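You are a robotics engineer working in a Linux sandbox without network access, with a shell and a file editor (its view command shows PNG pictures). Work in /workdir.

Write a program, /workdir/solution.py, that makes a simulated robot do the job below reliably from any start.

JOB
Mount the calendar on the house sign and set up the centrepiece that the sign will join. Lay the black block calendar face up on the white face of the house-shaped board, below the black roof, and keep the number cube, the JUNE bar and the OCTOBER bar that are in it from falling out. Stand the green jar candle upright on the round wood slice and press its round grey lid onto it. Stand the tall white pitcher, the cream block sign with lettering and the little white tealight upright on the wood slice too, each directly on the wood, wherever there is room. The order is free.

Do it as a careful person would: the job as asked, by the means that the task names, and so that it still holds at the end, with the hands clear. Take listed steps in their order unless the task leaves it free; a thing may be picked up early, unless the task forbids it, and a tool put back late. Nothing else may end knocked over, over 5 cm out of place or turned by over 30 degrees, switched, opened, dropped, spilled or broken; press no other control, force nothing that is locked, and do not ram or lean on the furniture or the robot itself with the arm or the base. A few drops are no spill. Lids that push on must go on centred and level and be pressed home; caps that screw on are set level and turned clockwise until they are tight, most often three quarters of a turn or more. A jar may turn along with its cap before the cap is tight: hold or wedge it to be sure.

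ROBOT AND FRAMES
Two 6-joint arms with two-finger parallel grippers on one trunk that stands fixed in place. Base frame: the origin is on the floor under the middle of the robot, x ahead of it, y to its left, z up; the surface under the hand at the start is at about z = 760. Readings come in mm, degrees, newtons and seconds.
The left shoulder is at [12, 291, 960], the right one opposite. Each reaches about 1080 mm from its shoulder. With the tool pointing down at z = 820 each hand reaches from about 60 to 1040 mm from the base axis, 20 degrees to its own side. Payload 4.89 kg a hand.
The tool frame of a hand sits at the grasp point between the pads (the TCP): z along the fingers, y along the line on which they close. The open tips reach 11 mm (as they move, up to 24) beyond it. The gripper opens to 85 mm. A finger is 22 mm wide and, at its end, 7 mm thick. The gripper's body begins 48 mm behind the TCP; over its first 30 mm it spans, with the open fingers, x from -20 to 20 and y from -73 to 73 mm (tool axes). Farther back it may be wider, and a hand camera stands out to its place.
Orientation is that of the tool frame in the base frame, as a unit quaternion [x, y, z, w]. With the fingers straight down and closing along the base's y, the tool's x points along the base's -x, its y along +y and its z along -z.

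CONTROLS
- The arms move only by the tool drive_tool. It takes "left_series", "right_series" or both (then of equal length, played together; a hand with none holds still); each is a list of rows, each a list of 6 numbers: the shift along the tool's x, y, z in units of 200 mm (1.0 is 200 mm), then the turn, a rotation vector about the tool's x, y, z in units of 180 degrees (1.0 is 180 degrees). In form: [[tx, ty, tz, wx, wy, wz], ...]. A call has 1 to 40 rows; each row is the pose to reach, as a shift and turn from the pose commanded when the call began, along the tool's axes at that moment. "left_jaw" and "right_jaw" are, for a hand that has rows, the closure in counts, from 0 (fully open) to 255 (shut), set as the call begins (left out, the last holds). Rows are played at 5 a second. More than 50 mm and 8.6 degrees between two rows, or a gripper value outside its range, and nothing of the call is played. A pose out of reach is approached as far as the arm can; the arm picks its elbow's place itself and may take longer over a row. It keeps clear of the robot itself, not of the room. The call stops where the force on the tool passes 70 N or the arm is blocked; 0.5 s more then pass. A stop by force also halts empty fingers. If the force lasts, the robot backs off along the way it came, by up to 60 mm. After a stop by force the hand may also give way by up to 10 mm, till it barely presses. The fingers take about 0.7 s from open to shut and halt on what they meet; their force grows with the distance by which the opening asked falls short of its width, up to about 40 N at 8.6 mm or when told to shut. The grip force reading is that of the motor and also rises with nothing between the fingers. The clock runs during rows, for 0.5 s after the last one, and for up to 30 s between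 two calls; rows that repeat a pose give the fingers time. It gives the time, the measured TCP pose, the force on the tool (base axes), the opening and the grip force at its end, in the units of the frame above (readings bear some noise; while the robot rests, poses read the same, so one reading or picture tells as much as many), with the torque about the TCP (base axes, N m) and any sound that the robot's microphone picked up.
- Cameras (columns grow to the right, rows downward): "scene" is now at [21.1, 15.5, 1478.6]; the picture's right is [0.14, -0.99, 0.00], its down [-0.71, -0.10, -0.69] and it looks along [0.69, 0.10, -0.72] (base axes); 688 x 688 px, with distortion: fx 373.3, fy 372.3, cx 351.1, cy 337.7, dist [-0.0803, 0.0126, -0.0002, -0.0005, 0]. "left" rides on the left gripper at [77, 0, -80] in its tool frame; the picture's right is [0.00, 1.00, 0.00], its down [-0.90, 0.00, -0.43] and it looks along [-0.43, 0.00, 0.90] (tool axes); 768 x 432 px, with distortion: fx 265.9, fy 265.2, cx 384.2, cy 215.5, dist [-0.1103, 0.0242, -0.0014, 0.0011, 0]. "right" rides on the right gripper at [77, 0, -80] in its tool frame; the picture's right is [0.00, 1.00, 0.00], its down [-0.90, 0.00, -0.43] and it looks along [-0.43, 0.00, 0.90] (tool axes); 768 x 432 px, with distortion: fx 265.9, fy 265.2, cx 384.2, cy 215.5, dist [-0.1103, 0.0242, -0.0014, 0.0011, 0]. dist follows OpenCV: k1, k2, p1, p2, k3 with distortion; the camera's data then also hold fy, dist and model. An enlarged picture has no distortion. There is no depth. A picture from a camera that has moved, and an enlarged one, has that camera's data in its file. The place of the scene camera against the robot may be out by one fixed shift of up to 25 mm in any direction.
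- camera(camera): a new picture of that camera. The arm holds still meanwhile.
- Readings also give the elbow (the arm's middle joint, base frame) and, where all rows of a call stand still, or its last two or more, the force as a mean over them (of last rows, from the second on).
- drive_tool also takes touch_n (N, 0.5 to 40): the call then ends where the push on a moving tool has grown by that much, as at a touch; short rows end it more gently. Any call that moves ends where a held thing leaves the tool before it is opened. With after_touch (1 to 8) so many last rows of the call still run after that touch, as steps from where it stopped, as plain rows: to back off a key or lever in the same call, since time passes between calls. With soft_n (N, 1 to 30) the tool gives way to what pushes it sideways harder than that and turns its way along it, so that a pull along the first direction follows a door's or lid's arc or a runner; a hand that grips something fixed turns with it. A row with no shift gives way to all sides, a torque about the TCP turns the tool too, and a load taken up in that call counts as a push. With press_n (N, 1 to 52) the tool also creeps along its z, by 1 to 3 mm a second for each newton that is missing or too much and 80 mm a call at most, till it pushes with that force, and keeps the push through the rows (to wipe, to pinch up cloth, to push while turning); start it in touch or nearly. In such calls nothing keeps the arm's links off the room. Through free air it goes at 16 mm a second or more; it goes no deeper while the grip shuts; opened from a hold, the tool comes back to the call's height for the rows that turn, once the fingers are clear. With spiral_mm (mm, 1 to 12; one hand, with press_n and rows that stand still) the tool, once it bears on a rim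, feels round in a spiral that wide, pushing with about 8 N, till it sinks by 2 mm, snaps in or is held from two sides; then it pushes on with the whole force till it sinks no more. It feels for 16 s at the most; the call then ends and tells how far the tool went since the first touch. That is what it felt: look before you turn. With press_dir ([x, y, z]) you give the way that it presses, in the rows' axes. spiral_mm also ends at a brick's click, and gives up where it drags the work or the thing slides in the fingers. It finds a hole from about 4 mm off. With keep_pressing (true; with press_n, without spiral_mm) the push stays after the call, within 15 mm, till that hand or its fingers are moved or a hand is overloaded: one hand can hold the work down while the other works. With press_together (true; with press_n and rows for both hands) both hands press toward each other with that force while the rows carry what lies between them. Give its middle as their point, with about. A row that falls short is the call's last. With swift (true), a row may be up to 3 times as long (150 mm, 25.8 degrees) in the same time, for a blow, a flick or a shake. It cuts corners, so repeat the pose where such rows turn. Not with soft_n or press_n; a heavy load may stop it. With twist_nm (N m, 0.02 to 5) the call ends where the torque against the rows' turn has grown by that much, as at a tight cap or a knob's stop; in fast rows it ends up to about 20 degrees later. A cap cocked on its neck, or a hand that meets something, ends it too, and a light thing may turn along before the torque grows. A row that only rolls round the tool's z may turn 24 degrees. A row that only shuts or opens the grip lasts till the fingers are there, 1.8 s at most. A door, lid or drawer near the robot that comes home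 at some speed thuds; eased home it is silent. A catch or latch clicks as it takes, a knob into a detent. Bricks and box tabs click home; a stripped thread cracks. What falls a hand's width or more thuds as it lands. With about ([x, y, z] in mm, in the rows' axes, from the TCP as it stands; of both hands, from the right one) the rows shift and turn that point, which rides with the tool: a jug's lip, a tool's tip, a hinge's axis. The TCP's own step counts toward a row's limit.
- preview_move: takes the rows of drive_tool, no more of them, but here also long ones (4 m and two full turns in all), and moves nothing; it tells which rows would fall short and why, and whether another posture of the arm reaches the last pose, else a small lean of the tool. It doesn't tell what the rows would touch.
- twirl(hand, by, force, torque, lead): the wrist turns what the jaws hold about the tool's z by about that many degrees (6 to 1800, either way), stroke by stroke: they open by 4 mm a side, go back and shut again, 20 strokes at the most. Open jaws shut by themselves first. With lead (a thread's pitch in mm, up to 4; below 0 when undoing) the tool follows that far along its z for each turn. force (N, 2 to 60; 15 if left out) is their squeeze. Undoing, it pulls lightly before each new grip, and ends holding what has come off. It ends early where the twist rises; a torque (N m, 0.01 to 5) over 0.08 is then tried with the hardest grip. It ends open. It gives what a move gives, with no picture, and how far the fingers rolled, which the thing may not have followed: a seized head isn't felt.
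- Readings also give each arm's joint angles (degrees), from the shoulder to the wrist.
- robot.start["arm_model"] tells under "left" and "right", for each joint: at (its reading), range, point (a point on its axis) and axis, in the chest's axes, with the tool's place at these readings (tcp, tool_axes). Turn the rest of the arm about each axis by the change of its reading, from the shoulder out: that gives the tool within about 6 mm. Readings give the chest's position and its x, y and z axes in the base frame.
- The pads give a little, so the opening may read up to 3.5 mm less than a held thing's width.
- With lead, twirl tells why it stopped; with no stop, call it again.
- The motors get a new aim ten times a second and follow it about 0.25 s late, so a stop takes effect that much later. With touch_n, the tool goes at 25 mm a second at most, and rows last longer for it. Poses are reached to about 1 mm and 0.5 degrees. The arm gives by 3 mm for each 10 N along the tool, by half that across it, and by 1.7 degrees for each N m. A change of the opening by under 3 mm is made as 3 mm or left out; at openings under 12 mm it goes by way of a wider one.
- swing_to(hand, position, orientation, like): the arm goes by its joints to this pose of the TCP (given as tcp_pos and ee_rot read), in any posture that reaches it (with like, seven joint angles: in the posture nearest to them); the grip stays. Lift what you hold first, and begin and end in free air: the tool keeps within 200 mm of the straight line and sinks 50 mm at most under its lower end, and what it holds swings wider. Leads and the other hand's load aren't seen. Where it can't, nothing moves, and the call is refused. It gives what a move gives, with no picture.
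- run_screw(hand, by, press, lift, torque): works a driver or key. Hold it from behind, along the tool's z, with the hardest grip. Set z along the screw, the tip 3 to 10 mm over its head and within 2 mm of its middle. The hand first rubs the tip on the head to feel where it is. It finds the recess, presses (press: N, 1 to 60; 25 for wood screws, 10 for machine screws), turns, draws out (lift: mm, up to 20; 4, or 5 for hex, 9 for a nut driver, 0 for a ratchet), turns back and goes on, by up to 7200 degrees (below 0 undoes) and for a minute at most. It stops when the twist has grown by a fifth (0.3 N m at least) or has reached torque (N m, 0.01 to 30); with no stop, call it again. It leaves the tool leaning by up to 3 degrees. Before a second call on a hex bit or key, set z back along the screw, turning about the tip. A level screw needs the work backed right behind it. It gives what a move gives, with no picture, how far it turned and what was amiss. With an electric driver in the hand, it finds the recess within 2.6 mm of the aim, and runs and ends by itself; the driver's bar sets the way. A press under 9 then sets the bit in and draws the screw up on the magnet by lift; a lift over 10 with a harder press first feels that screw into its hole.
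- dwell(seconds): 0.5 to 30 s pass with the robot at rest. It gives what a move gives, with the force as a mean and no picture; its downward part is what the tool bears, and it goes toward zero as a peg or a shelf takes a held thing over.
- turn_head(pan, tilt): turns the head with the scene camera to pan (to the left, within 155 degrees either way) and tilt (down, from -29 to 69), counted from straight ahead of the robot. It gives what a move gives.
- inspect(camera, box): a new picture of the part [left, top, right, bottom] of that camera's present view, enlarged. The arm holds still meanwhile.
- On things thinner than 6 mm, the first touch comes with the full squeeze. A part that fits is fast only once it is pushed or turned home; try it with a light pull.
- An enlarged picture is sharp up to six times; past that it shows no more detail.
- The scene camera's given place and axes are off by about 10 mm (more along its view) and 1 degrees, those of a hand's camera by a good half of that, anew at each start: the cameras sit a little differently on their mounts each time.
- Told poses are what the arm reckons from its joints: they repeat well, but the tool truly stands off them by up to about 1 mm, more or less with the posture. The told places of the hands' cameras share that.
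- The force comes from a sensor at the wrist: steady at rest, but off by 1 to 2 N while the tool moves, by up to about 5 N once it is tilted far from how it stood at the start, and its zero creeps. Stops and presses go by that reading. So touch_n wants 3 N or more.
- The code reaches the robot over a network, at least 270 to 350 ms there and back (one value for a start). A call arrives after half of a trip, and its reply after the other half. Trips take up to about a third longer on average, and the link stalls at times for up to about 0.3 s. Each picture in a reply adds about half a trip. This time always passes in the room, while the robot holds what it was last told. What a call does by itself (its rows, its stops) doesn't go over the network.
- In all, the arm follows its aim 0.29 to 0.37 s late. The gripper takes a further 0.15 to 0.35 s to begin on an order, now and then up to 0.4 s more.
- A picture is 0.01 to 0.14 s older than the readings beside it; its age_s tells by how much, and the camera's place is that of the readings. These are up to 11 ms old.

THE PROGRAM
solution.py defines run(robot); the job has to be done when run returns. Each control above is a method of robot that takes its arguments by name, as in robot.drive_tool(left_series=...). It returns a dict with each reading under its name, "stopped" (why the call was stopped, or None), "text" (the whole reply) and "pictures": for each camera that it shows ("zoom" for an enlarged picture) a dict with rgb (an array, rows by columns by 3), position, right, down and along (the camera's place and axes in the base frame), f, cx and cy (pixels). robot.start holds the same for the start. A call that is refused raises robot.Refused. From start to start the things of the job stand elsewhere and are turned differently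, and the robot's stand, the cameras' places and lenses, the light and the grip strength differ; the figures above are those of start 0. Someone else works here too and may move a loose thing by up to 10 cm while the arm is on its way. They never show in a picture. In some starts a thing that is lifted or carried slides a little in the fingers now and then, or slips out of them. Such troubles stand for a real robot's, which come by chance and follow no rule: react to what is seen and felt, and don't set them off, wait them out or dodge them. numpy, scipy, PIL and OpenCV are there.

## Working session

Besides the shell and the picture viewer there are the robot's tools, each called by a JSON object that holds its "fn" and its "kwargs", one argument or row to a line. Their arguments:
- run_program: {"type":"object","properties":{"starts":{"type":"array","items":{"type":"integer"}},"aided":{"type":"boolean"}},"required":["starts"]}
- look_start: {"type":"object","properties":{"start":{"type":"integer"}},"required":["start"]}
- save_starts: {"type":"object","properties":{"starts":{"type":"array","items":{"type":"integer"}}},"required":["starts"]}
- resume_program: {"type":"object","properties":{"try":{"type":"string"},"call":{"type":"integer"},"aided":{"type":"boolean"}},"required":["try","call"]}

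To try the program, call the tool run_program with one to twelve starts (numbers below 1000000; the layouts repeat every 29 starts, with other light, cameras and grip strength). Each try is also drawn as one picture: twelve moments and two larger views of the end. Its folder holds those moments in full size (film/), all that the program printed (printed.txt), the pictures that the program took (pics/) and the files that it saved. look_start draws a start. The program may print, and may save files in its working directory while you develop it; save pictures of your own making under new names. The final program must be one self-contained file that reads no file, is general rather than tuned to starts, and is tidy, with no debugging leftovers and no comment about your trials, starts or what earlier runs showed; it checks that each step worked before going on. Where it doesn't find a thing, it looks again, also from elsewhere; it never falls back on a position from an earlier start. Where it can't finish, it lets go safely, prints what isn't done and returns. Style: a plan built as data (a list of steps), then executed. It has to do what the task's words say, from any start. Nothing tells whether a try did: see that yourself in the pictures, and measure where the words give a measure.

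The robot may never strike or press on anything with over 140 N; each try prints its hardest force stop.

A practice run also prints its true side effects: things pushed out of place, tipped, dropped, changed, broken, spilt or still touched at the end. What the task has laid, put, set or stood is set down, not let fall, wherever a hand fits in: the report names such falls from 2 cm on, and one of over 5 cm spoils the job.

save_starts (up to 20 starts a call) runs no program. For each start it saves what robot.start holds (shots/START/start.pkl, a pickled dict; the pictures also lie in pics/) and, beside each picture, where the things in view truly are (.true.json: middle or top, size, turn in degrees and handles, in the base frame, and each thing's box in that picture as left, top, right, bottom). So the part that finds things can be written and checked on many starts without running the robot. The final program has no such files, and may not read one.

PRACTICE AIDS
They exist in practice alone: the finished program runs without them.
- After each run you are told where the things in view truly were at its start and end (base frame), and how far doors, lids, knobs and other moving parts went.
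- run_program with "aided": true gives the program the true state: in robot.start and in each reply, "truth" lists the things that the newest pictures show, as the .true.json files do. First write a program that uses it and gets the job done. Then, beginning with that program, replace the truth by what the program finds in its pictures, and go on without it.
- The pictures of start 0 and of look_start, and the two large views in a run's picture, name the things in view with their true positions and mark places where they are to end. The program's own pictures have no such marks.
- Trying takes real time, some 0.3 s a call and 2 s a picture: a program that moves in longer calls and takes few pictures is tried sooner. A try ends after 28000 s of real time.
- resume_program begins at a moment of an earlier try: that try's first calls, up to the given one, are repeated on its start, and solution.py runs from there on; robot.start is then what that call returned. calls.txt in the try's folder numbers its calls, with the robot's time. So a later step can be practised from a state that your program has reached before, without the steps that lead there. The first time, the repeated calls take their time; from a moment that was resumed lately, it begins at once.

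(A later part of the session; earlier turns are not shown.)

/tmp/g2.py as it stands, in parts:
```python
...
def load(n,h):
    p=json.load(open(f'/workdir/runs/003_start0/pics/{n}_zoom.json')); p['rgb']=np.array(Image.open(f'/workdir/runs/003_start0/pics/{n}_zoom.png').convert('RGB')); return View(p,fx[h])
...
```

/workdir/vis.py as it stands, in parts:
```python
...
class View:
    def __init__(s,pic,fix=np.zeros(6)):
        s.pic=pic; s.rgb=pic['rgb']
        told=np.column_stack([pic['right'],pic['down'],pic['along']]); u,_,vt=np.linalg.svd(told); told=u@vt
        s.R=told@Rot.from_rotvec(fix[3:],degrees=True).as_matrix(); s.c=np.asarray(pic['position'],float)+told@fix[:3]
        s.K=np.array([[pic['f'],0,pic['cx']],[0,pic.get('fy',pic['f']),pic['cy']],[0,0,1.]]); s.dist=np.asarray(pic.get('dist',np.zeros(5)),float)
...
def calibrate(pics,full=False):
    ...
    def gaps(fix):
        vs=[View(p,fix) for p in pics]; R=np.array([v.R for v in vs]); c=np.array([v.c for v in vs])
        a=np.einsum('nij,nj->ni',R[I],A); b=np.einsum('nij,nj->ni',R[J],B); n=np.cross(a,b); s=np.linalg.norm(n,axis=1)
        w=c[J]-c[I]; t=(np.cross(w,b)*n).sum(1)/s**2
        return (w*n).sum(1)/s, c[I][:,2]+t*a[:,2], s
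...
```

View /tmp/a.png

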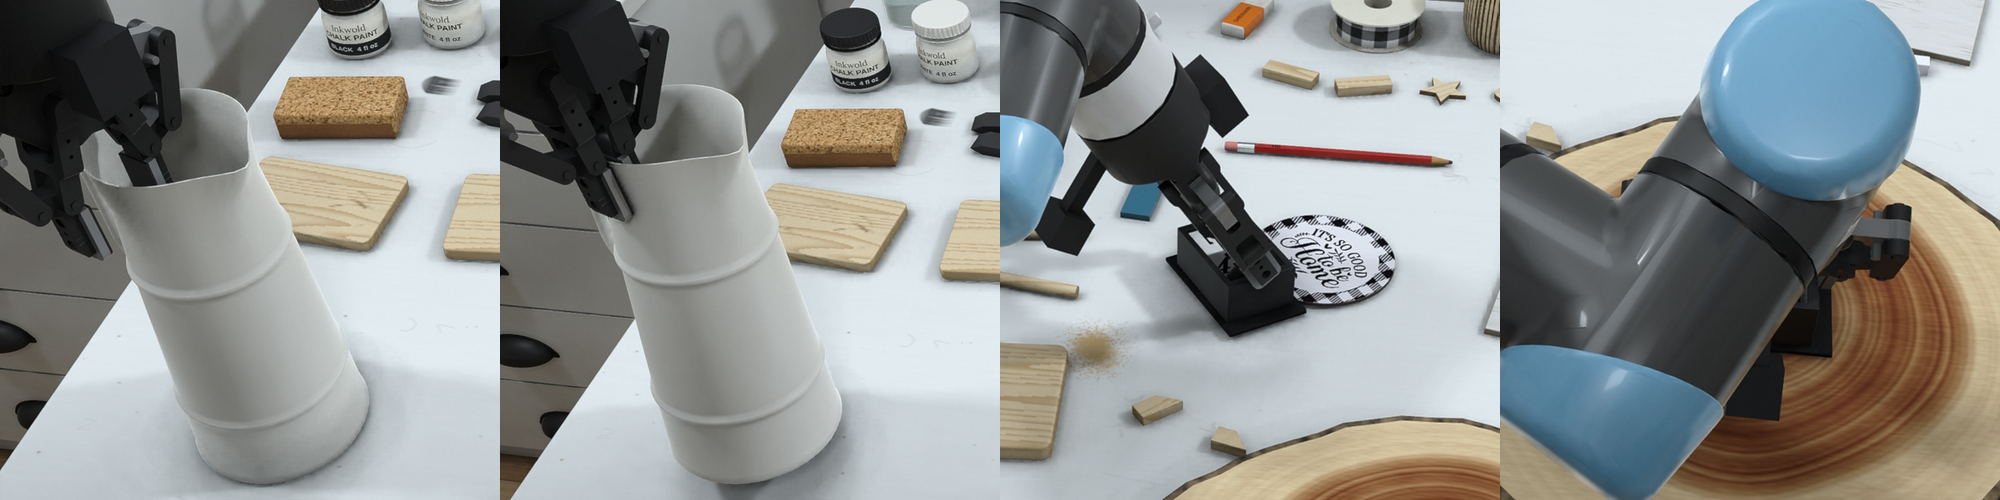

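```bash
cd /workdir
cat > p1_geometry.py <<'E'
"""Lays the block calendar on the house sign and sets up the centrepiece on the wood slice.

The head camera points out where things are; the hand cameras, calibrated at the start, measure them.
A hand pose is [x, y, z, heading, tilt, lean] and a thing's place is [x, y, z of its foot, yaw], in mm and degrees.
"""
from dataclasses import dataclass
from itertools import product

import cv2
import numpy as np
from scipy.optimize import least_squares
from scipy.spatial.transform import Rotation

TABLE = 760.0
OPEN = 85.0
SIDE = {"left": 1, "right": -1}
UP = np.array([0.0, 0.0, 1.0])
FINGERS_DOWN = np.diag([-1.0, 1.0, -1.0])
HAND_CAMERA = np.array([77.0, 0.0, -80.0])
WORK_AREA = np.array([[370.0, -780.0], [1170.0, 740.0]])


class Trouble(Exception):
    """Something did not go as planned; the step may be tried again."""


# ---------------------------------------------------------------- geometry

def wrap(angle, period=360.0):
    return (angle + period / 2) % period - period / 2


def direction(angle):
    a = np.radians(angle)
    return np.stack([np.cos(a), np.sin(a), np.zeros_like(a)], -1)


def bearing(vector):
    return np.degrees(np.arctan2(vector[..., 1], vector[..., 0]))


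def turned(points, angle):
    return Rotation.from_euler("z", angle, degrees=True).apply(np.array(points, float))


def to_world(place, points):
    return place[:3] + turned(points, place[3])


def apart(a, b):
    return float(np.hypot(a[0] - b[0], a[1] - b[1]))


def tool_axes(pose):
    angles = np.asarray(pose)[..., 3:] * [1, -1, 1]
    return Rotation.from_euler("ZYX", angles, degrees=True).as_matrix() @ FINGERS_DOWN


def raised(pose, height):
    return pose + [0, 0, height, 0, 0, 0]


def at_height(pose, z):
    return raised(pose, z - pose[2])


def tip_reach(opening):
    """How far the finger tips stand out beyond the TCP."""
    return np.sqrt(57.0 ** 2 - (opening / 2 - 6) ** 2) - 33


def resample(waypoints, step, turn, ease=False):
    """Poses along the waypoints, at most a step and a turn apart. Each waypoint may hold several hands' poses."""
    poses = [np.asarray(waypoints[0], float)]
    for a, b in zip(waypoints, waypoints[1:]):
        shift = np.linalg.norm((b - a)[..., :3], axis=-1).max()
        twist = np.abs((b - a)[..., 3:]).sum(-1).max()
        count = max(shift / step, twist / turn, 0.5)
        shares = np.linspace(0, 1, int(np.ceil(count * (1.5 if ease else 1))) + 1)[1:]
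        poses += [a + (b - a) * (s * s * (3 - 2 * s) if ease else s) for s in shares]
    return np.array(poses)


def gap(across, above):
    """Signed distance from an upright cylinder, from the gaps to its side and to its top."""
    return np.where((across > 0) & (above > 0), np.hypot(across, above), np.maximum(across, above))


def hand_balls(opening):
    """Balls (x, y, z, radius) in tool axes that cover the hand; the first eight are the finger tips."""
    half, tip = opening / 2, tip_reach(opening)
    balls = [(x, s * (half + 3), z, 5) for x, s, z in product((-7, 7), (-1, 1), (tip - 4, tip - 16))]
    for s in (-1, 1):
        balls += [(0, s * (half + 8), tip - 34, 15), (0, s * (half / 2 + 35), tip - 55, 17), (0, s * 54, -78, 18)]
    balls += [(0, 0, -68, 22), (85, 0, -96, 21), (-44, 0, -98, 21)]
    return np.array(balls + [(0, 0, z, 43) for z in (-120, -160, -200, -242, -275)], float)


class Arm:
    """Closed-form posture of one arm, to tell what it reaches and what it would brush."""

    def __init__(self, model, chest):
        point, axis = np.array(model["point"]) + chest, np.array(model["axis"])
        left = axis[1]
        hand = np.array(model["tcp"]) + chest - point[5]
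        self.base = point[0]
        self.upper_offset, self.fore_offset, self.hand_offset = (point[[1, 3, 5]] - self.base) @ left
        self.upper = np.linalg.norm(np.cross(point[3] - point[1], left))
        self.fore = np.linalg.norm(point[4] - point[3])
        self.wrist = abs(hand @ axis[5])
        self.tool = abs(hand @ axis[6])

    def outward(self, point):
        """The heading at which the wrist is in the middle of its range over this point."""
        d = np.asarray(point)[..., :2] - self.base[:2]
        return bearing(d) - np.degrees(np.arcsin(np.clip(self.hand_offset / np.linalg.norm(d, axis=-1), -1, 1)))

    def unwound(self, pose):
        middle = self.outward(pose)
        return np.r_[pose[:3], middle + wrap(pose[3] - middle), pose[4:]]

    def posture(self, poses, opening):
        """For each pose: whether it is in easy reach, and balls that cover the hand and the arm."""
        poses = np.atleast_2d(poses)
        axes = tool_axes(poses)
        knuckle = poses[:, :3] - self.tool * axes[:, :, 2]
        heading = self.outward(knuckle)
        out, left = direction(heading), direction(heading + 90)
        link = np.cross(axes[:, :, 2], left)
        link /= np.linalg.norm(link, axis=1, keepdims=True)
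        wrist = knuckle - self.wrist * link
        far, high = ((wrist - self.base) * out).sum(1), wrist[:, 2] - self.base[2]
        span = np.hypot(far, high)
        spread = (span ** 2 + self.upper ** 2 - self.fore ** 2) / (2 * span * self.upper)
        lift = np.arctan2(high, far) + np.arccos(np.clip(spread, -1, 1))
        elbow = self.base + self.upper * (out * np.cos(lift)[:, None] + UP * np.sin(lift)[:, None])
        roll = np.degrees(np.arccos(np.clip(-(axes[:, :, 0] * link).sum(1), -1, 1)))
        reached = (span < self.upper + self.fore - 8) & (far > 150) & (roll < 163) & (abs(poses[:, 3] - heading) < 180)
        fore_end = wrist + (self.fore_offset - self.hand_offset) * left
        links = [(self.base + self.upper_offset * left, elbow + self.upper_offset * left, 60, 8),
                 (elbow + self.fore_offset * left, fore_end, 50, 10),
                 (fore_end + 0.3 * (fore_end - wrist), wrist, 46, 5),
                 (wrist - 30 * link, knuckle, 46, 4)]
        hand = hand_balls(opening)
        centres = [poses[:, None, :3] + np.einsum("nij,kj->nki", axes, hand[:, :3])]
        centres += [np.linspace(a, b, count, axis=1) for a, b, _, count in links]
        radii = np.concatenate([hand[:, 3]] + [np.full(count, radius) for _, _, radius, count in links])
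        return reached, np.concatenate(centres, 1), radii


E
cat > p2_things.py <<'E'
# ---------------------------------------------------------------- the things

def edge(start, end, top, near=None, bright=0):
    """Outline points with the thing on their left: x, y, z, z where seen from outside, normal, inner brightness."""
    start, end = np.array(start, float), np.array(end, float)
    count = max(2, int(np.linalg.norm(end - start) / 3))
    xy = np.linspace(start, end, 2 * count + 1)[1::2]
    return np.c_[xy, np.tile([top, top if near is None else near, bearing(end - start) - 90, bright], (count, 1))]


def chain(corners, *heights, **look):
    return np.vstack([edge(a, b, *heights, **look) for a, b in zip(corners, corners[1:])])


def arc(radius, top, near=None, bright=0, centre=(0, 0), span=(0, 360)):
    count = max(48, int(np.radians(span[1] - span[0]) * radius / 3))
    angles = np.linspace(*span, 2 * count + 1)[1::2]
    heights = np.tile([top, top if near is None else near], (count, 1))
    return np.c_[centre + radius * direction(angles)[:, :2], heights, angles, np.full(count, bright)]


def ring(radius, z, count=12, centre=(0, 0)):
    return radius * direction(np.arange(count) * 360.0 / count) + [*centre, z]


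def spots(z, *xy):
    return np.array([(x, y, z) for x, y in xy], float)


@dataclass(frozen=True)
class Thing:
    outline: np.ndarray
    colours: tuple      # (colour, points that show it)
    body: tuple         # upright cylinders: x, y, radius, height
    period: float = 0   # the turn after which it looks the same; 0 if it is round

    @property
    def height(self):
        return max(part[3] for part in self.body)


THINGS = {
    "calendar": Thing(
        np.vstack([arc(52.5, 3, 1, centre=(0, 23.5), span=(-35, 215)),
                   chain([(-48, -17), (-48, -76), (48, -76), (48, -17)], 3, 0, bright=-1),
                   edge((38, -20.5), (-38, -20.5), 33, bright=-1)]),
        (("dark", spots(33, (-35, -68), (0, -68), (35, -68), (35, -45), (35, -23), (0, -23), (-35, -23), (-35, -45))),
         ("pale", ring(36, 3, centre=(0, 23.5))[:7])),
        ((-18, -46, 33, 34), (18, -46, 33, 34), (0, 23.5, 53, 3)), 360),
    "house": Thing(
        np.vstack([chain([(-56.5, 72), (-56.5, -78.5), (56.5, -78.5), (56.5, 72)], 5, bright=1),
                   chain([(57, 79), (0, 134.5), (-57, 79)], 8, bright=1),
                   chain([(30, 127), (0, 156), (-62, 96)], 8, bright=-1)]),
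        (("dark", spots(8, *[(s * x, 145 - x) for s in (-1, 1) for x in (5, 20, 35, 50)], (39, 140))),
         ("pale", spots(5, (-30, 90), (0, 115), (30, 90)))),
        ((0, -25, 75, 5), (0, 75, 75, 8)), 360),
    "slice": Thing(
        np.vstack([arc(radius, 25) for radius in (15, 25, 35, 50)]),
        (("heartwood", ring(70, 25, 24)), ("sapwood", ring(138, 25, 36))),
        ((0, 0, 174, 25),)),
    "jar": Thing(
        np.vstack([arc(50, 88), arc(46, 88)]),
        (("green", ring(48, 88, 24)),),
        ((0, 0, 51, 88),)),
    "lid": Thing(
        arc(50.5, 12, 8),
        (("grey", np.vstack([ring(20, 14), ring(40, 14)])),),
        ((0, 0, 51, 14),)),
    "sign": Thing(
        chain([(-62.5, -12.5), (62.5, -12.5), (62.5, 12.5), (-62.5, 12.5), (-62.5, -12.5)], 75),
        (("cream", spots(75, *product(range(-55, 56, 22), (-7, 7)))),),
        tuple((x, 0, 16, 75) for x in (-52, -31, -10, 10, 31, 52)), 180),
    "tealight": Thing(
        arc(19, 17),
        (("pale", ring(11, 16, 8)),),
        ((0, 0, 19, 20),)),
    "pitcher": Thing(
        np.vstack([arc(47, 255, span=(-25, 205)),
                   chain([(-40, -25), (-27, -42), (-7, -60)], 257), chain([(7, -60), (27, -42), (40, -25)], 257)]),
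        (("pale", ring(44, 255, 16)),),
        ((0, 0, 62, 110), (0, 0, 56, 180), (0, 0, 49, 260), (0, -45, 20, 260), (0, 65, 16, 240), (0, 90, 16, 240)),
        360),
}


def body(name, place):
    """The thing's cylinders in the base frame: x, y, z of the top, radius."""
    parts = np.array(THINGS[name].body, float)
    return np.c_[to_world(place, parts[:, [0, 1, 3]]), parts[:, 2]]


E
cat > p3_vision.py <<'E'
# ---------------------------------------------------------------- seeing

class View:
    """A picture with its camera; `fix` is the camera's mounting error (shift and turn in its own axes)."""

    def __init__(self, picture, fix=np.zeros(6), on_hand=True):
        told = Rotation.from_matrix(np.column_stack([picture["right"], picture["down"], picture["along"]]))
        self.axes = (told * Rotation.from_rotvec(fix[3:], degrees=True)).as_matrix()
        self.eye = np.asarray(picture["position"], float) + told.apply(fix[:3])
        self.focal, self.middle = picture["f"], np.array([picture["cx"], picture["cy"]]) - 0.5
        self.rgb, self.on_hand = picture["rgb"], on_hand

    def rays(self, pixels):
        rays = np.c_[(pixels - self.middle) / self.focal, np.ones(len(pixels))]
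        return rays / np.linalg.norm(rays, axis=1, keepdims=True)

    def project(self, points):
        """Pixels of the points, and whether they are in the picture and not behind the open fingers."""
        local = (points - self.eye) @ self.axes
        slope = local[..., :2] / np.maximum(local[..., 2:], 1e-3)
        pixels = self.middle + self.focal * slope
        shown = ((pixels > 2) & (pixels < np.array(self.rgb.shape[1::-1]) - 3)).all(-1)
        if self.on_hand:
            shown &= (slope[..., 1] < 0.155) | ((abs(slope[..., 0]) < 0.29) & (slope[..., 1] < 0.6))
        return np.clip(pixels, -9, 9999).astype(np.float32), shown

    @cached_property
    def tones(self):
        """Log brightness, redness and yellowness, each counted from the white of the table."""
        rgb = np.log(cv2.GaussianBlur(self.rgb.astype(np.float32), (0, 0), 0.8) + 15)
        tones = rgb @ np.array([[1 / 3, 1, 0.5], [1 / 3, -1, 0.5], [1 / 3, 0, -1]], np.float32)
        some = tones[::4, ::4].reshape(-1, 3)
        some = some[some[:, 0] > np.percentile(some[:, 0], 60)]
        some = some[some[:, 2] < np.percentile(some[:, 2], 10) + 0.05]
        return tones - np.median(some, axis=0)

    def sample(self, points):
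        """Tones at a 2-d array of points, and whether they are shown."""
        pixels, shown = self.project(points)
        return cv2.remap(self.tones, pixels, None, cv2.INTER_LINEAR, borderMode=cv2.BORDER_REPLICATE), shown

    def plane(self, xs, ys, z):
        return self.sample(np.stack(np.meshgrid(xs, ys, [z], indexing="ij"), -1)[:, :, 0])


TONE_WEIGHTS = np.array([1.0, 1.5, 1.5], np.float32)
COLOURS = {  # lowest and highest brightness, redness and yellowness
    "dark": ((-9, -0.2, -0.25), (-0.85, 0.2, 0.25)),
    "pale": ((-0.5, -0.06, -0.07), (9, 0.06, 0.11)),
    "grey": ((-0.7, -0.06, -0.09), (0.1, 0.04, 0.05)),
    "cream": ((-0.5, -0.04, 0.06), (0.2, 0.08, 0.25)),
    "green": ((-1.6, -0.4, 0.22), (0, -0.02, 2)),
    "heartwood": ((-1.3, 0.18, 0.3), (-0.15, 0.9, 1.2)),
    "sapwood": ((-0.6, 0.02, 0.17), (0.1, 0.2, 0.5)),
}


def colour_fit(tones, colour):
    low, high = np.array(COLOURS[colour], np.float32)
    outside = np.maximum(low - tones, tones - high) / np.array([0.2, 0.04, 0.04], np.float32)
    return np.clip(1 - outside.max(-1), 0, 1)


def edge_field(tones, shown):
    """Each pixel's edge direction as a complex number of twice its angle, of length near 1 on any clear edge."""
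    dx, dy = (cv2.Sobel(tones * TONE_WEIGHTS, cv2.CV_32F, *order) / 8 for order in ((0, 1), (1, 0)))
    power = (dx * dx + dy * dy).sum(-1)
    floor = 0.005 ** 2 + 3 * np.percentile(power[shown], 35)
    field = np.stack([(dx * dx - dy * dy).sum(-1), 2 * (dx * dy).sum(-1)], -1) * (shown / (power + floor))[..., None]
    return cv2.GaussianBlur(field.astype(np.float32), (0, 0), 0.9).view(np.complex64)[..., 0]


def candidates(view, thing, area, foot, count, cell=2.0):
    """The places in the area where the thing's outline and colours fit best."""
    pad = int(max(np.hypot(*points[:, :2].T).max() for points in [thing.outline] + [p for _, p in thing.colours])
              / cell) + 2
    xs, ys = (np.arange(low - pad * cell, high + pad * cell, cell) for low, high in area.T)
    size = len(xs) - 2 * pad, len(ys) - 2 * pad
    planes = {z: view.plane(xs, ys, foot + z) for z in {*thing.outline[:, 2], *(p[0, 2] for _, p in thing.colours)}}
    if not all(shown.any() for _, shown in planes.values()):
        return []
    fields = {z: edge_field(*planes[z]) for z in set(thing.outline[:, 2])}
    maps = [colour_fit(planes[p[0, 2]][0], colour) * planes[p[0, 2]][1] for colour, p in thing.colours]

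    def window(image, point):
        i, j = np.rint(point[:2] / cell).astype(int) + pad
        return image[i:i + size[0], j:j + size[1]]

    best, best_yaw = np.zeros(size, np.float32), np.zeros(size)
    outline = thing.outline[::max(1, len(thing.outline) // 60)]
    for yaw in np.arange(0, thing.period or 1, 5):
        phases = np.exp(-2j * np.radians(outline[:, 4] + yaw)).astype(np.complex64)
        score = sum(window(fields[p[2]], q) * phase
                    for p, q, phase in zip(outline, turned(outline[:, :3], yaw), phases)).real / len(outline)
        score = np.maximum(score, 0)
        for image, (_, points) in zip(maps, thing.colours):
            score *= 0.2 + 0.8 * sum(window(image, p) for p in turned(points, yaw)) / len(points)
        best_yaw[score > best] = yaw
        best = np.maximum(best, score)
    found = []
    while len(found) < count and best.max() > 0.05:
        i, j = np.unravel_index(best.argmax(), size)
        found.append((float(best[i, j]), np.array([xs[i + pad], ys[j + pad], foot, best_yaw[i, j]])))
        best[max(0, i - 6):i + 7, max(0, j - 6):j + 7] = 0
    return found


def fit(view, thing, place):
    """Moves the outline onto the picture's edges. Gives a quality from 0 to 1 and the better place."""
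    place, outline = np.array(place, float), thing.outline
    for reach in (6.0, 3.0, 1.8, 1.5):
        normal, points = direction(outline[:, 4] + place[3]), to_world(place, outline[:, :3])
        facing = ((view.eye - points) * normal).sum(1) > 0
        points[facing, 2] = place[2] + outline[facing, 3]
        offsets = np.linspace(-reach, reach, 25)
        lines = points[:, None] + offsets[:, None] * normal[:, None]
        samples = [view.sample(lines + side * np.cross(normal, UP)[:, None]) for side in (-1, 0, 1)]
        slope = np.gradient(np.mean([tones for tones, _ in samples], 0) * TONE_WEIGHTS, offsets, axis=1)
        strength = np.linalg.norm(slope, axis=2) * (slope[..., 0] * outline[:, 5:] <= 0)
        peaks = (strength[:, 1:-1] > strength[:, :-2]) & (strength[:, 1:-1] >= strength[:, 2:])
        strength = strength[:, 1:-1] * peaks
        pick = (np.sqrt(strength) * np.exp(-(offsets[1:-1] / reach) ** 2)).argmax(1)
        shown = samples[1][1].all(1)
        found = shown & (strength[np.arange(len(pick)), pick] > 0.008)
        if found.sum() < 12:
            return 0.0, place
        wanted, normal = offsets[1:-1][pick][found], normal[found]
        arm = np.cross(points[found] - place[:3], normal)[:, 2] * np.pi / 180 if thing.period else np.ones(len(wanted))
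        matrix, weight = np.c_[normal[:, :2], arm], np.ones(len(wanted))
        for _ in range(8):
            change = np.linalg.solve((matrix.T * weight) @ matrix + 0.05 * np.eye(3), (matrix.T * weight) @ wanted)
            miss = wanted - matrix @ change
            weight = 1 / (1 + (4 * miss / reach) ** 2)
        place += [change[0], change[1], 0, change[2] if thing.period else 0]
    blur = max(0.7, 1.2 * np.linalg.norm(view.eye - place[:3]) / view.focal)
    quality = (abs(miss) < blur).sum() / max(shown.sum(), 0.8 * len(outline))
    for colour, points in thing.colours:
        tones, shown = view.sample(to_world(place, points)[None])
        quality *= (colour_fit(tones, colour) * shown).sum() / max(shown.sum(), 0.6 * shown.size)
    return float(quality), place


def calibrate(pictures):
    """The mounting error of a hand camera that makes rays to the same spots meet."""
    sift, spotted = cv2.SIFT_create(1500, contrastThreshold=0.02), []
    for picture in pictures:
        keys, marks = sift.detectAndCompute(cv2.cvtColor(picture["rgb"], cv2.COLOR_RGB2GRAY), None)
        spotted.append((View(picture).rays(np.array([key.pt for key in keys]) - 0.25), marks))
    pairs = [(i, j, spotted[i][0][m.queryIdx], spotted[j][0][m.trainIdx])
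             for i in range(len(pictures)) for j in range(i)
             for m, other in cv2.BFMatcher().knnMatch(spotted[i][1], spotted[j][1], k=2)
             if m.distance < 0.8 * other.distance]
    first, second, first_rays, second_rays = map(np.array, zip(*pairs))

    def meeting(fix):
        views = [View(picture, fix) for picture in pictures]
        axes, eyes = np.array([v.axes for v in views]), np.array([v.eye for v in views])
        a, b = np.einsum("nij,nj->ni", axes[first], first_rays), np.einsum("nij,nj->ni", axes[second], second_rays)
        across, base = np.cross(a, b), eyes[second] - eyes[first]
        sine = np.linalg.norm(across, axis=1) + 1e-9
        depth = (np.cross(base, b) * across).sum(1) / sine ** 2
        return (base * across).sum(1) / sine, eyes[first, 2] + depth * a[:, 2], sine

    fix = np.zeros(6)
    miss, height, sine = meeting(fix)
    likely = (abs(miss) < 30) & (abs(height - TABLE - 40) < 100) & (sine > 0.1)
    for scale in (3.0, 0.5):
        fix = least_squares(lambda f: np.r_[meeting(f)[0][likely], f[:3] / 16, f[3:] / 2], fix,
                            loss="cauchy", f_scale=scale).x
    if (abs(meeting(fix)[0][likely]) < 1).sum() < 100:
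        raise Trouble("too few spots match between the pictures")
    return fix


E
cat > p4_motion.py <<'E'
# ---------------------------------------------------------------- moving

class Body:
    """The robot, what it knows of the table, and moves that keep clear of what it knows."""

    def __init__(self, robot):
        self.robot, self.now = robot, robot.start
        chest = np.array(robot.start["chest position"])
        self.arms = {hand: Arm(robot.start["arm_model"][hand], chest) for hand in SIDE}
        self.places = {}
        self.lid_fast = False

    def call(self, control, **arguments):
        try:
            reply = getattr(self.robot, control)(**arguments)
        except self.robot.Refused as refusal:
            raise Trouble(f"{control} was refused: {refusal}") from None
        heard = " ".join(line for line in reply["text"].splitlines() if line.startswith("heard"))
        if "snap" in heard or "pop" in heard:
            self.lid_fast = heard.rfind("snap") > heard.rfind("pop")
        if "left_tcp_pos" in reply:
            self.now = reply
        return reply

    def pose(self, hand):
        axes = Rotation.from_quat(self.now[hand + "_ee_rot"]).as_matrix()
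        angles = Rotation.from_matrix(axes @ FINGERS_DOWN).as_euler("ZYX", degrees=True) * [1, -1, 1]
        return self.arms[hand].unwound(np.r_[self.now[hand + "_tcp_pos"], angles])

    def force(self, hand):
        return np.array(self.now[hand + "_contact_force"])

    def opening(self, hand):
        return self.now[hand + "_gripper_width"]

    def drive(self, paths, step=45.0, turn=8.0, ease=False, rest=0, jaw=None, **options):
        """Leads each hand through its waypoints. Gives the reason if the move was stopped on the way."""
        hands = list(paths)
        waypoints = np.stack([[self.pose(hand), *paths[hand]] for hand in hands], 1)
        poses = resample(waypoints, step, turn, ease)
        poses = np.concatenate([poses, poses[[-1] * rest]])
        if jaw is not None:
            options.update({hand + "_jaw": int(round(255 * (1 - jaw / OPEN))) for hand in hands})
        while len(poses) > 1:
            count = min(40, int(np.cumprod(abs(poses[1:, :, 3] - poses[0, :, 3]).max(1) < 150).sum()))
            for k, hand in enumerate(hands):
                origin, rows = tool_axes(poses[0, k]), poses[1:count + 1, k]
                turns = Rotation.from_matrix(origin.T @ tool_axes(rows)).as_rotvec(degrees=True)
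                options[hand + "_series"] = np.c_[(rows[:, :3] - poses[0, k, :3]) @ origin / 200, turns / 180].tolist()
            stopped = self.call("drive_tool", **options)["stopped"]
            if stopped:
                return stopped
            poses = poses[count:]
        return None

    def move(self, paths, **options):
        stopped = self.drive(paths, **options)
        if stopped:
            raise Trouble(stopped)

    def settle(self, goals, within=0.7):
        """Takes out what is left of the error after a move."""
        for _ in range(3):
            if all(np.abs(self.pose(hand) - goal).max() < within for hand, goal in goals.items()):
                return
            self.move({hand: [goal] for hand, goal in goals.items()}, step=10, rest=1)

    def set_jaws(self, hands, opening):
        self.move({hand: [self.pose(hand)] for hand in hands}, jaw=opening, rest=4)

    def obstacles(self, but=()):
        parts = [body(name, place) for name, place in self.places.items() if name not in but]
        return np.vstack(parts + [[[0, 0, 0, 0]]])

    def clearance(self, hand, waypoints, opening, obstacles, load=None):
        """The least room that hand, arm and load have along the waypoints; very negative if out of reach."""
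        poses = resample(np.atleast_2d(waypoints), 20, 8)
        reached, centres, radii = self.arms[hand].posture(poses, opening)
        if not reached.all():
            return -999.0
        across = np.linalg.norm(centres[..., None, :2] - obstacles[:, :2], axis=-1) - obstacles[:, 3]
        room = (gap(across, centres[..., 2:] - obstacles[:, 2]) - radii[:, None]).min()
        room = min(room, (centres[:, 8:, 2] - radii[8:]).min() - TABLE + 10)
        if load is not None:
            name, grip = load
            for pose in poses:
                place = grip.place_of(pose)
                parts = body(name, place)
                across = np.linalg.norm(parts[:, None, :2] - obstacles[:, :2], axis=-1) - obstacles[:, 3]
                room = min(room, gap(across - parts[:, 3:], place[2] - obstacles[:, 2]).min())
        return float(room)

    def travel(self, hand, goal):
        """Takes the open, empty hand to a pose, over whatever stands in the way."""
        arm, start, obstacles = self.arms[hand], self.pose(hand), self.obstacles()
        goal = arm.unwound(goal)

        def aloft(pose, z):
            pose = at_height(pose, max(z, pose[2]))
            inward = np.r_[direction(bearing(arm.base - pose[:3])), 0, 0, 0]
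            steps = [pose + inward * distance for distance in range(0, 300, 20)]
            return steps[int(arm.posture(steps, OPEN)[0].argmax())]

        routes = [[goal]] + [[aloft(start, z), aloft(goal, z), goal] for z in TABLE + np.array([150, 240, 330, 420])]
        rooms = [self.clearance(hand, resample([start, *route], 20, 8)[1:], OPEN, obstacles) for route in routes]
        enough = min(30, max(rooms) - 1)
        if enough < -3:
            raise Trouble(f"the {hand} hand finds no free way")
        self.move({hand: next(route for route, room in zip(routes, rooms) if room >= enough)}, jaw=OPEN)

    def park(self, hand):
        spot = np.array([330, 620 * SIDE[hand], TABLE + 420])
        goal = np.r_[spot, self.arms[hand].outward(spot), 0, 0]
        if np.abs(self.pose(hand) - goal).max() > 10:
            self.travel(hand, goal)

    def use_only(self, hand):
        self.park("left" if hand == "right" else "right")


E
sed -i 's/^from dataclasses import dataclass/from dataclasses import dataclass\nfrom functools import cached_property/' p1_geometry.py
cat > /tmp/collect.py <<'E'
import pickle
CALIBRATION_VIEWS = (  # spot on the table, distance, heading from straight out, tilt
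    (680, 0, 430, 80, -7), (820, 100, 520, 45, 15), (860, 0, 450, 0, 10), (620, 160, 440, 0, -30),
    (640, -80, 560, -30, -7), (740, 0, 440, -85, -20), (780, 120, 440, -60, 12))
def aimed(target,distance,heading,tilt):
    pose=np.array([0,0,0,heading,tilt,0.]); ax=tool_axes(pose)
    pose[:3]=target-ax@(HAND_CAMERA+distance*np.array([-0.122,0,0.993])); return pose
def run(robot):
    b=Body(robot); out=[]; T={}
    def note(r):
        for t in r.get('truth',[]): T[t['name']+(' top' if 'top' in t else '')]=t
        return r
    note(robot.start)
    b.move({h:[at_height(b.pose(h),max(b.pose(h)[2],1120))] for h in SIDE})
    b.move({h:[np.r_[330,620*s,1180,b.arms[h].outward([330,620*s]),0,0]] for h,s in SIDE.items()})
    b.call('turn_head',pan=0,tilt=45)
    p=note(b.call('camera',camera='scene'))['pictures']['scene']; v=View(p,on_hand=False)
    for y in (-430,0,430):
        c=v.project(np.array([680,y,800.]))[0]; w=0.44*p['f']; c=np.clip(c,w,688-w)
        out.append(('scene','tile',note(b.call('inspect',camera='scene',box=[float(x) for x in (*(c-w),*(c+w))]))['pictures']['zoom']))
    N={'block calendar':'calendar','house sign front top':'house','wood slice top':'slice','jar candle':'jar','candle lid':'lid','block sign':'sign','tealight':'tealight','white pitcher':'pitcher'}
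    for n,m in N.items():
        t=T[n]; c=np.r_[t.get('centre',t.get('top'))[:2],760,t['yaw']]
        if m=='pitcher': c[:3]=to_world(c,[0,-21,0])
        b.places[m]=c
    def shot(h,tag): out.append((h,tag,b.call('inspect',camera=h,box=[158,0,610,254])['pictures']['zoom']))
    for h,s in SIDE.items():
        arm=b.arms[h]
        for x,y,d,a,t in CALIBRATION_VIEWS:
            tg=np.array([x,y*s,760.]); pose=aimed(tg,d,arm.outward(tg)+a*s,t)
            try: b.travel(h,pose); shot(h,'cal')
            except Trouble as e: print(h,x,y,e)
        for m in (('slice','calendar','pitcher') if s>0 else ('house','tealight','jar','lid','sign')):
            tg=b.places[m][:3]+[0,0,THINGS[m].height]+np.r_[np.random.uniform(-20,20,2),0]
            if m=='house': tg+=turned([0,35,0],b.places[m][3])
            for t in (-7,3,13,23,33):
                pose=aimed(tg,{'slice':420,'house':340,'calendar':300}.get(m,260),arm.outward(tg),t)
                if b.clearance(h,pose,85,b.obstacles())>25: break
            b.travel(h,pose); shot(h,m); print(m,t,np.round(b.pose(h)-pose,1))
        b.park(h)
    pickle.dump((out,b.places),open('data.pkl','wb'))
E
cat p1_geometry.py p2_things.py p3_vision.py p4_motion.py /tmp/collect.py > solution.py
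python3 - <<'E'
import pickle,numpy as np
exec(open('/workdir/solution.py').read())
st=pickle.load(open('/workdir/shots/0/start.pkl','rb'))
class R: start=st
b=Body(R)
for h,s in SIDE.items():
    a=b.arms[h]; print(vars(a)); ok,c,r=a.posture(b.pose(h),85); print(b.pose(h),ok,c[0,-19],st[h+'_elbow'])
    for x,y,d,az,t in CALIBRATION_VIEWS:
        tg=np.array([x,y*s,760.]); pose=aimed(tg,d,a.outward(tg)+az*s,t); print(np.round(pose),a.posture(pose,85)[0])
E
```

```text
{'base': array([ 60.1, 420. , 959.9]), 'upper_offset': np.float64(-137.99993999999998), 'fore_offset': np.float64(-7.01987999999998), 'hand_offset': np.float64(-134.01618000000005), 'upper': np.float64(424.95395154347773), 'fore': np.float64(391.9679833863986), 'wrist': np.float64(99.98305000000002), 'tool': np.float64(241.98698000000013)}
[ 5.51900000e+02  9.20000000e+01  1.11070000e+03 -1.14591635e-01
 -1.14591406e-01 -1.14591559e-04] [ True] [ 137.12791722  383.57829054 1376.28359561] [137.1, 384.1, 1376.0]
[ 717.   55. 1101.   56.   -7.    0.] [ True]
[ 735.   48. 1185.   32.   15.    0.] [ True]
[ 820.   14. 1125.  -19.   10.    0.] [False]
[ 814.  117. 1057.  -12.  -30.    0.] [False]
[ 673. -138. 1231.  -61.   -7.    0.] [False]
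[ 698. -138. 1087. -107.  -20.    0.] [False]
[ 765.  169. 1114.  -73.   12.    0.] [ True]
{'base': array([  60.1, -420. ,  959.9]), 'upper_offset': np.float64(138.05184), 'fore_offset': np.float64(7.041359999999997), 'hand_offset': np.float64(134.01288), 'upper': np.float64(425.04555280910836), 'fore': np.float64(392.02098158134345), 'wrist': np.float64(100.00230000000003), 'tool': np.float64(242.00172)}
[ 6.83700000e+02 -4.05400000e+02  1.06210000e+03  1.24344979e-14
 -0.00000000e+00 -1.14591521e-01] [ True] [ 181.46613587 -436.46251063 1366.97806318] [181.1, -437.0, 1367.0]
[ 717.  -55. 1101.  -56.   -7.    0.] [ True]
[ 735.  -48. 1185.  -32.   15.    0.] [ True]
[ 820.  -14. 1125.   19.   10.    0.] [False]
[ 814. -117. 1057.   12.  -30.    0.] [False]
[ 673.  138. 1231.   61.   -7.    0.] [False]
[ 698.  138. 1087.  107.  -20.    0.] [False]
[ 765. -169. 1114.   73.   12.    0.] [ True]
```

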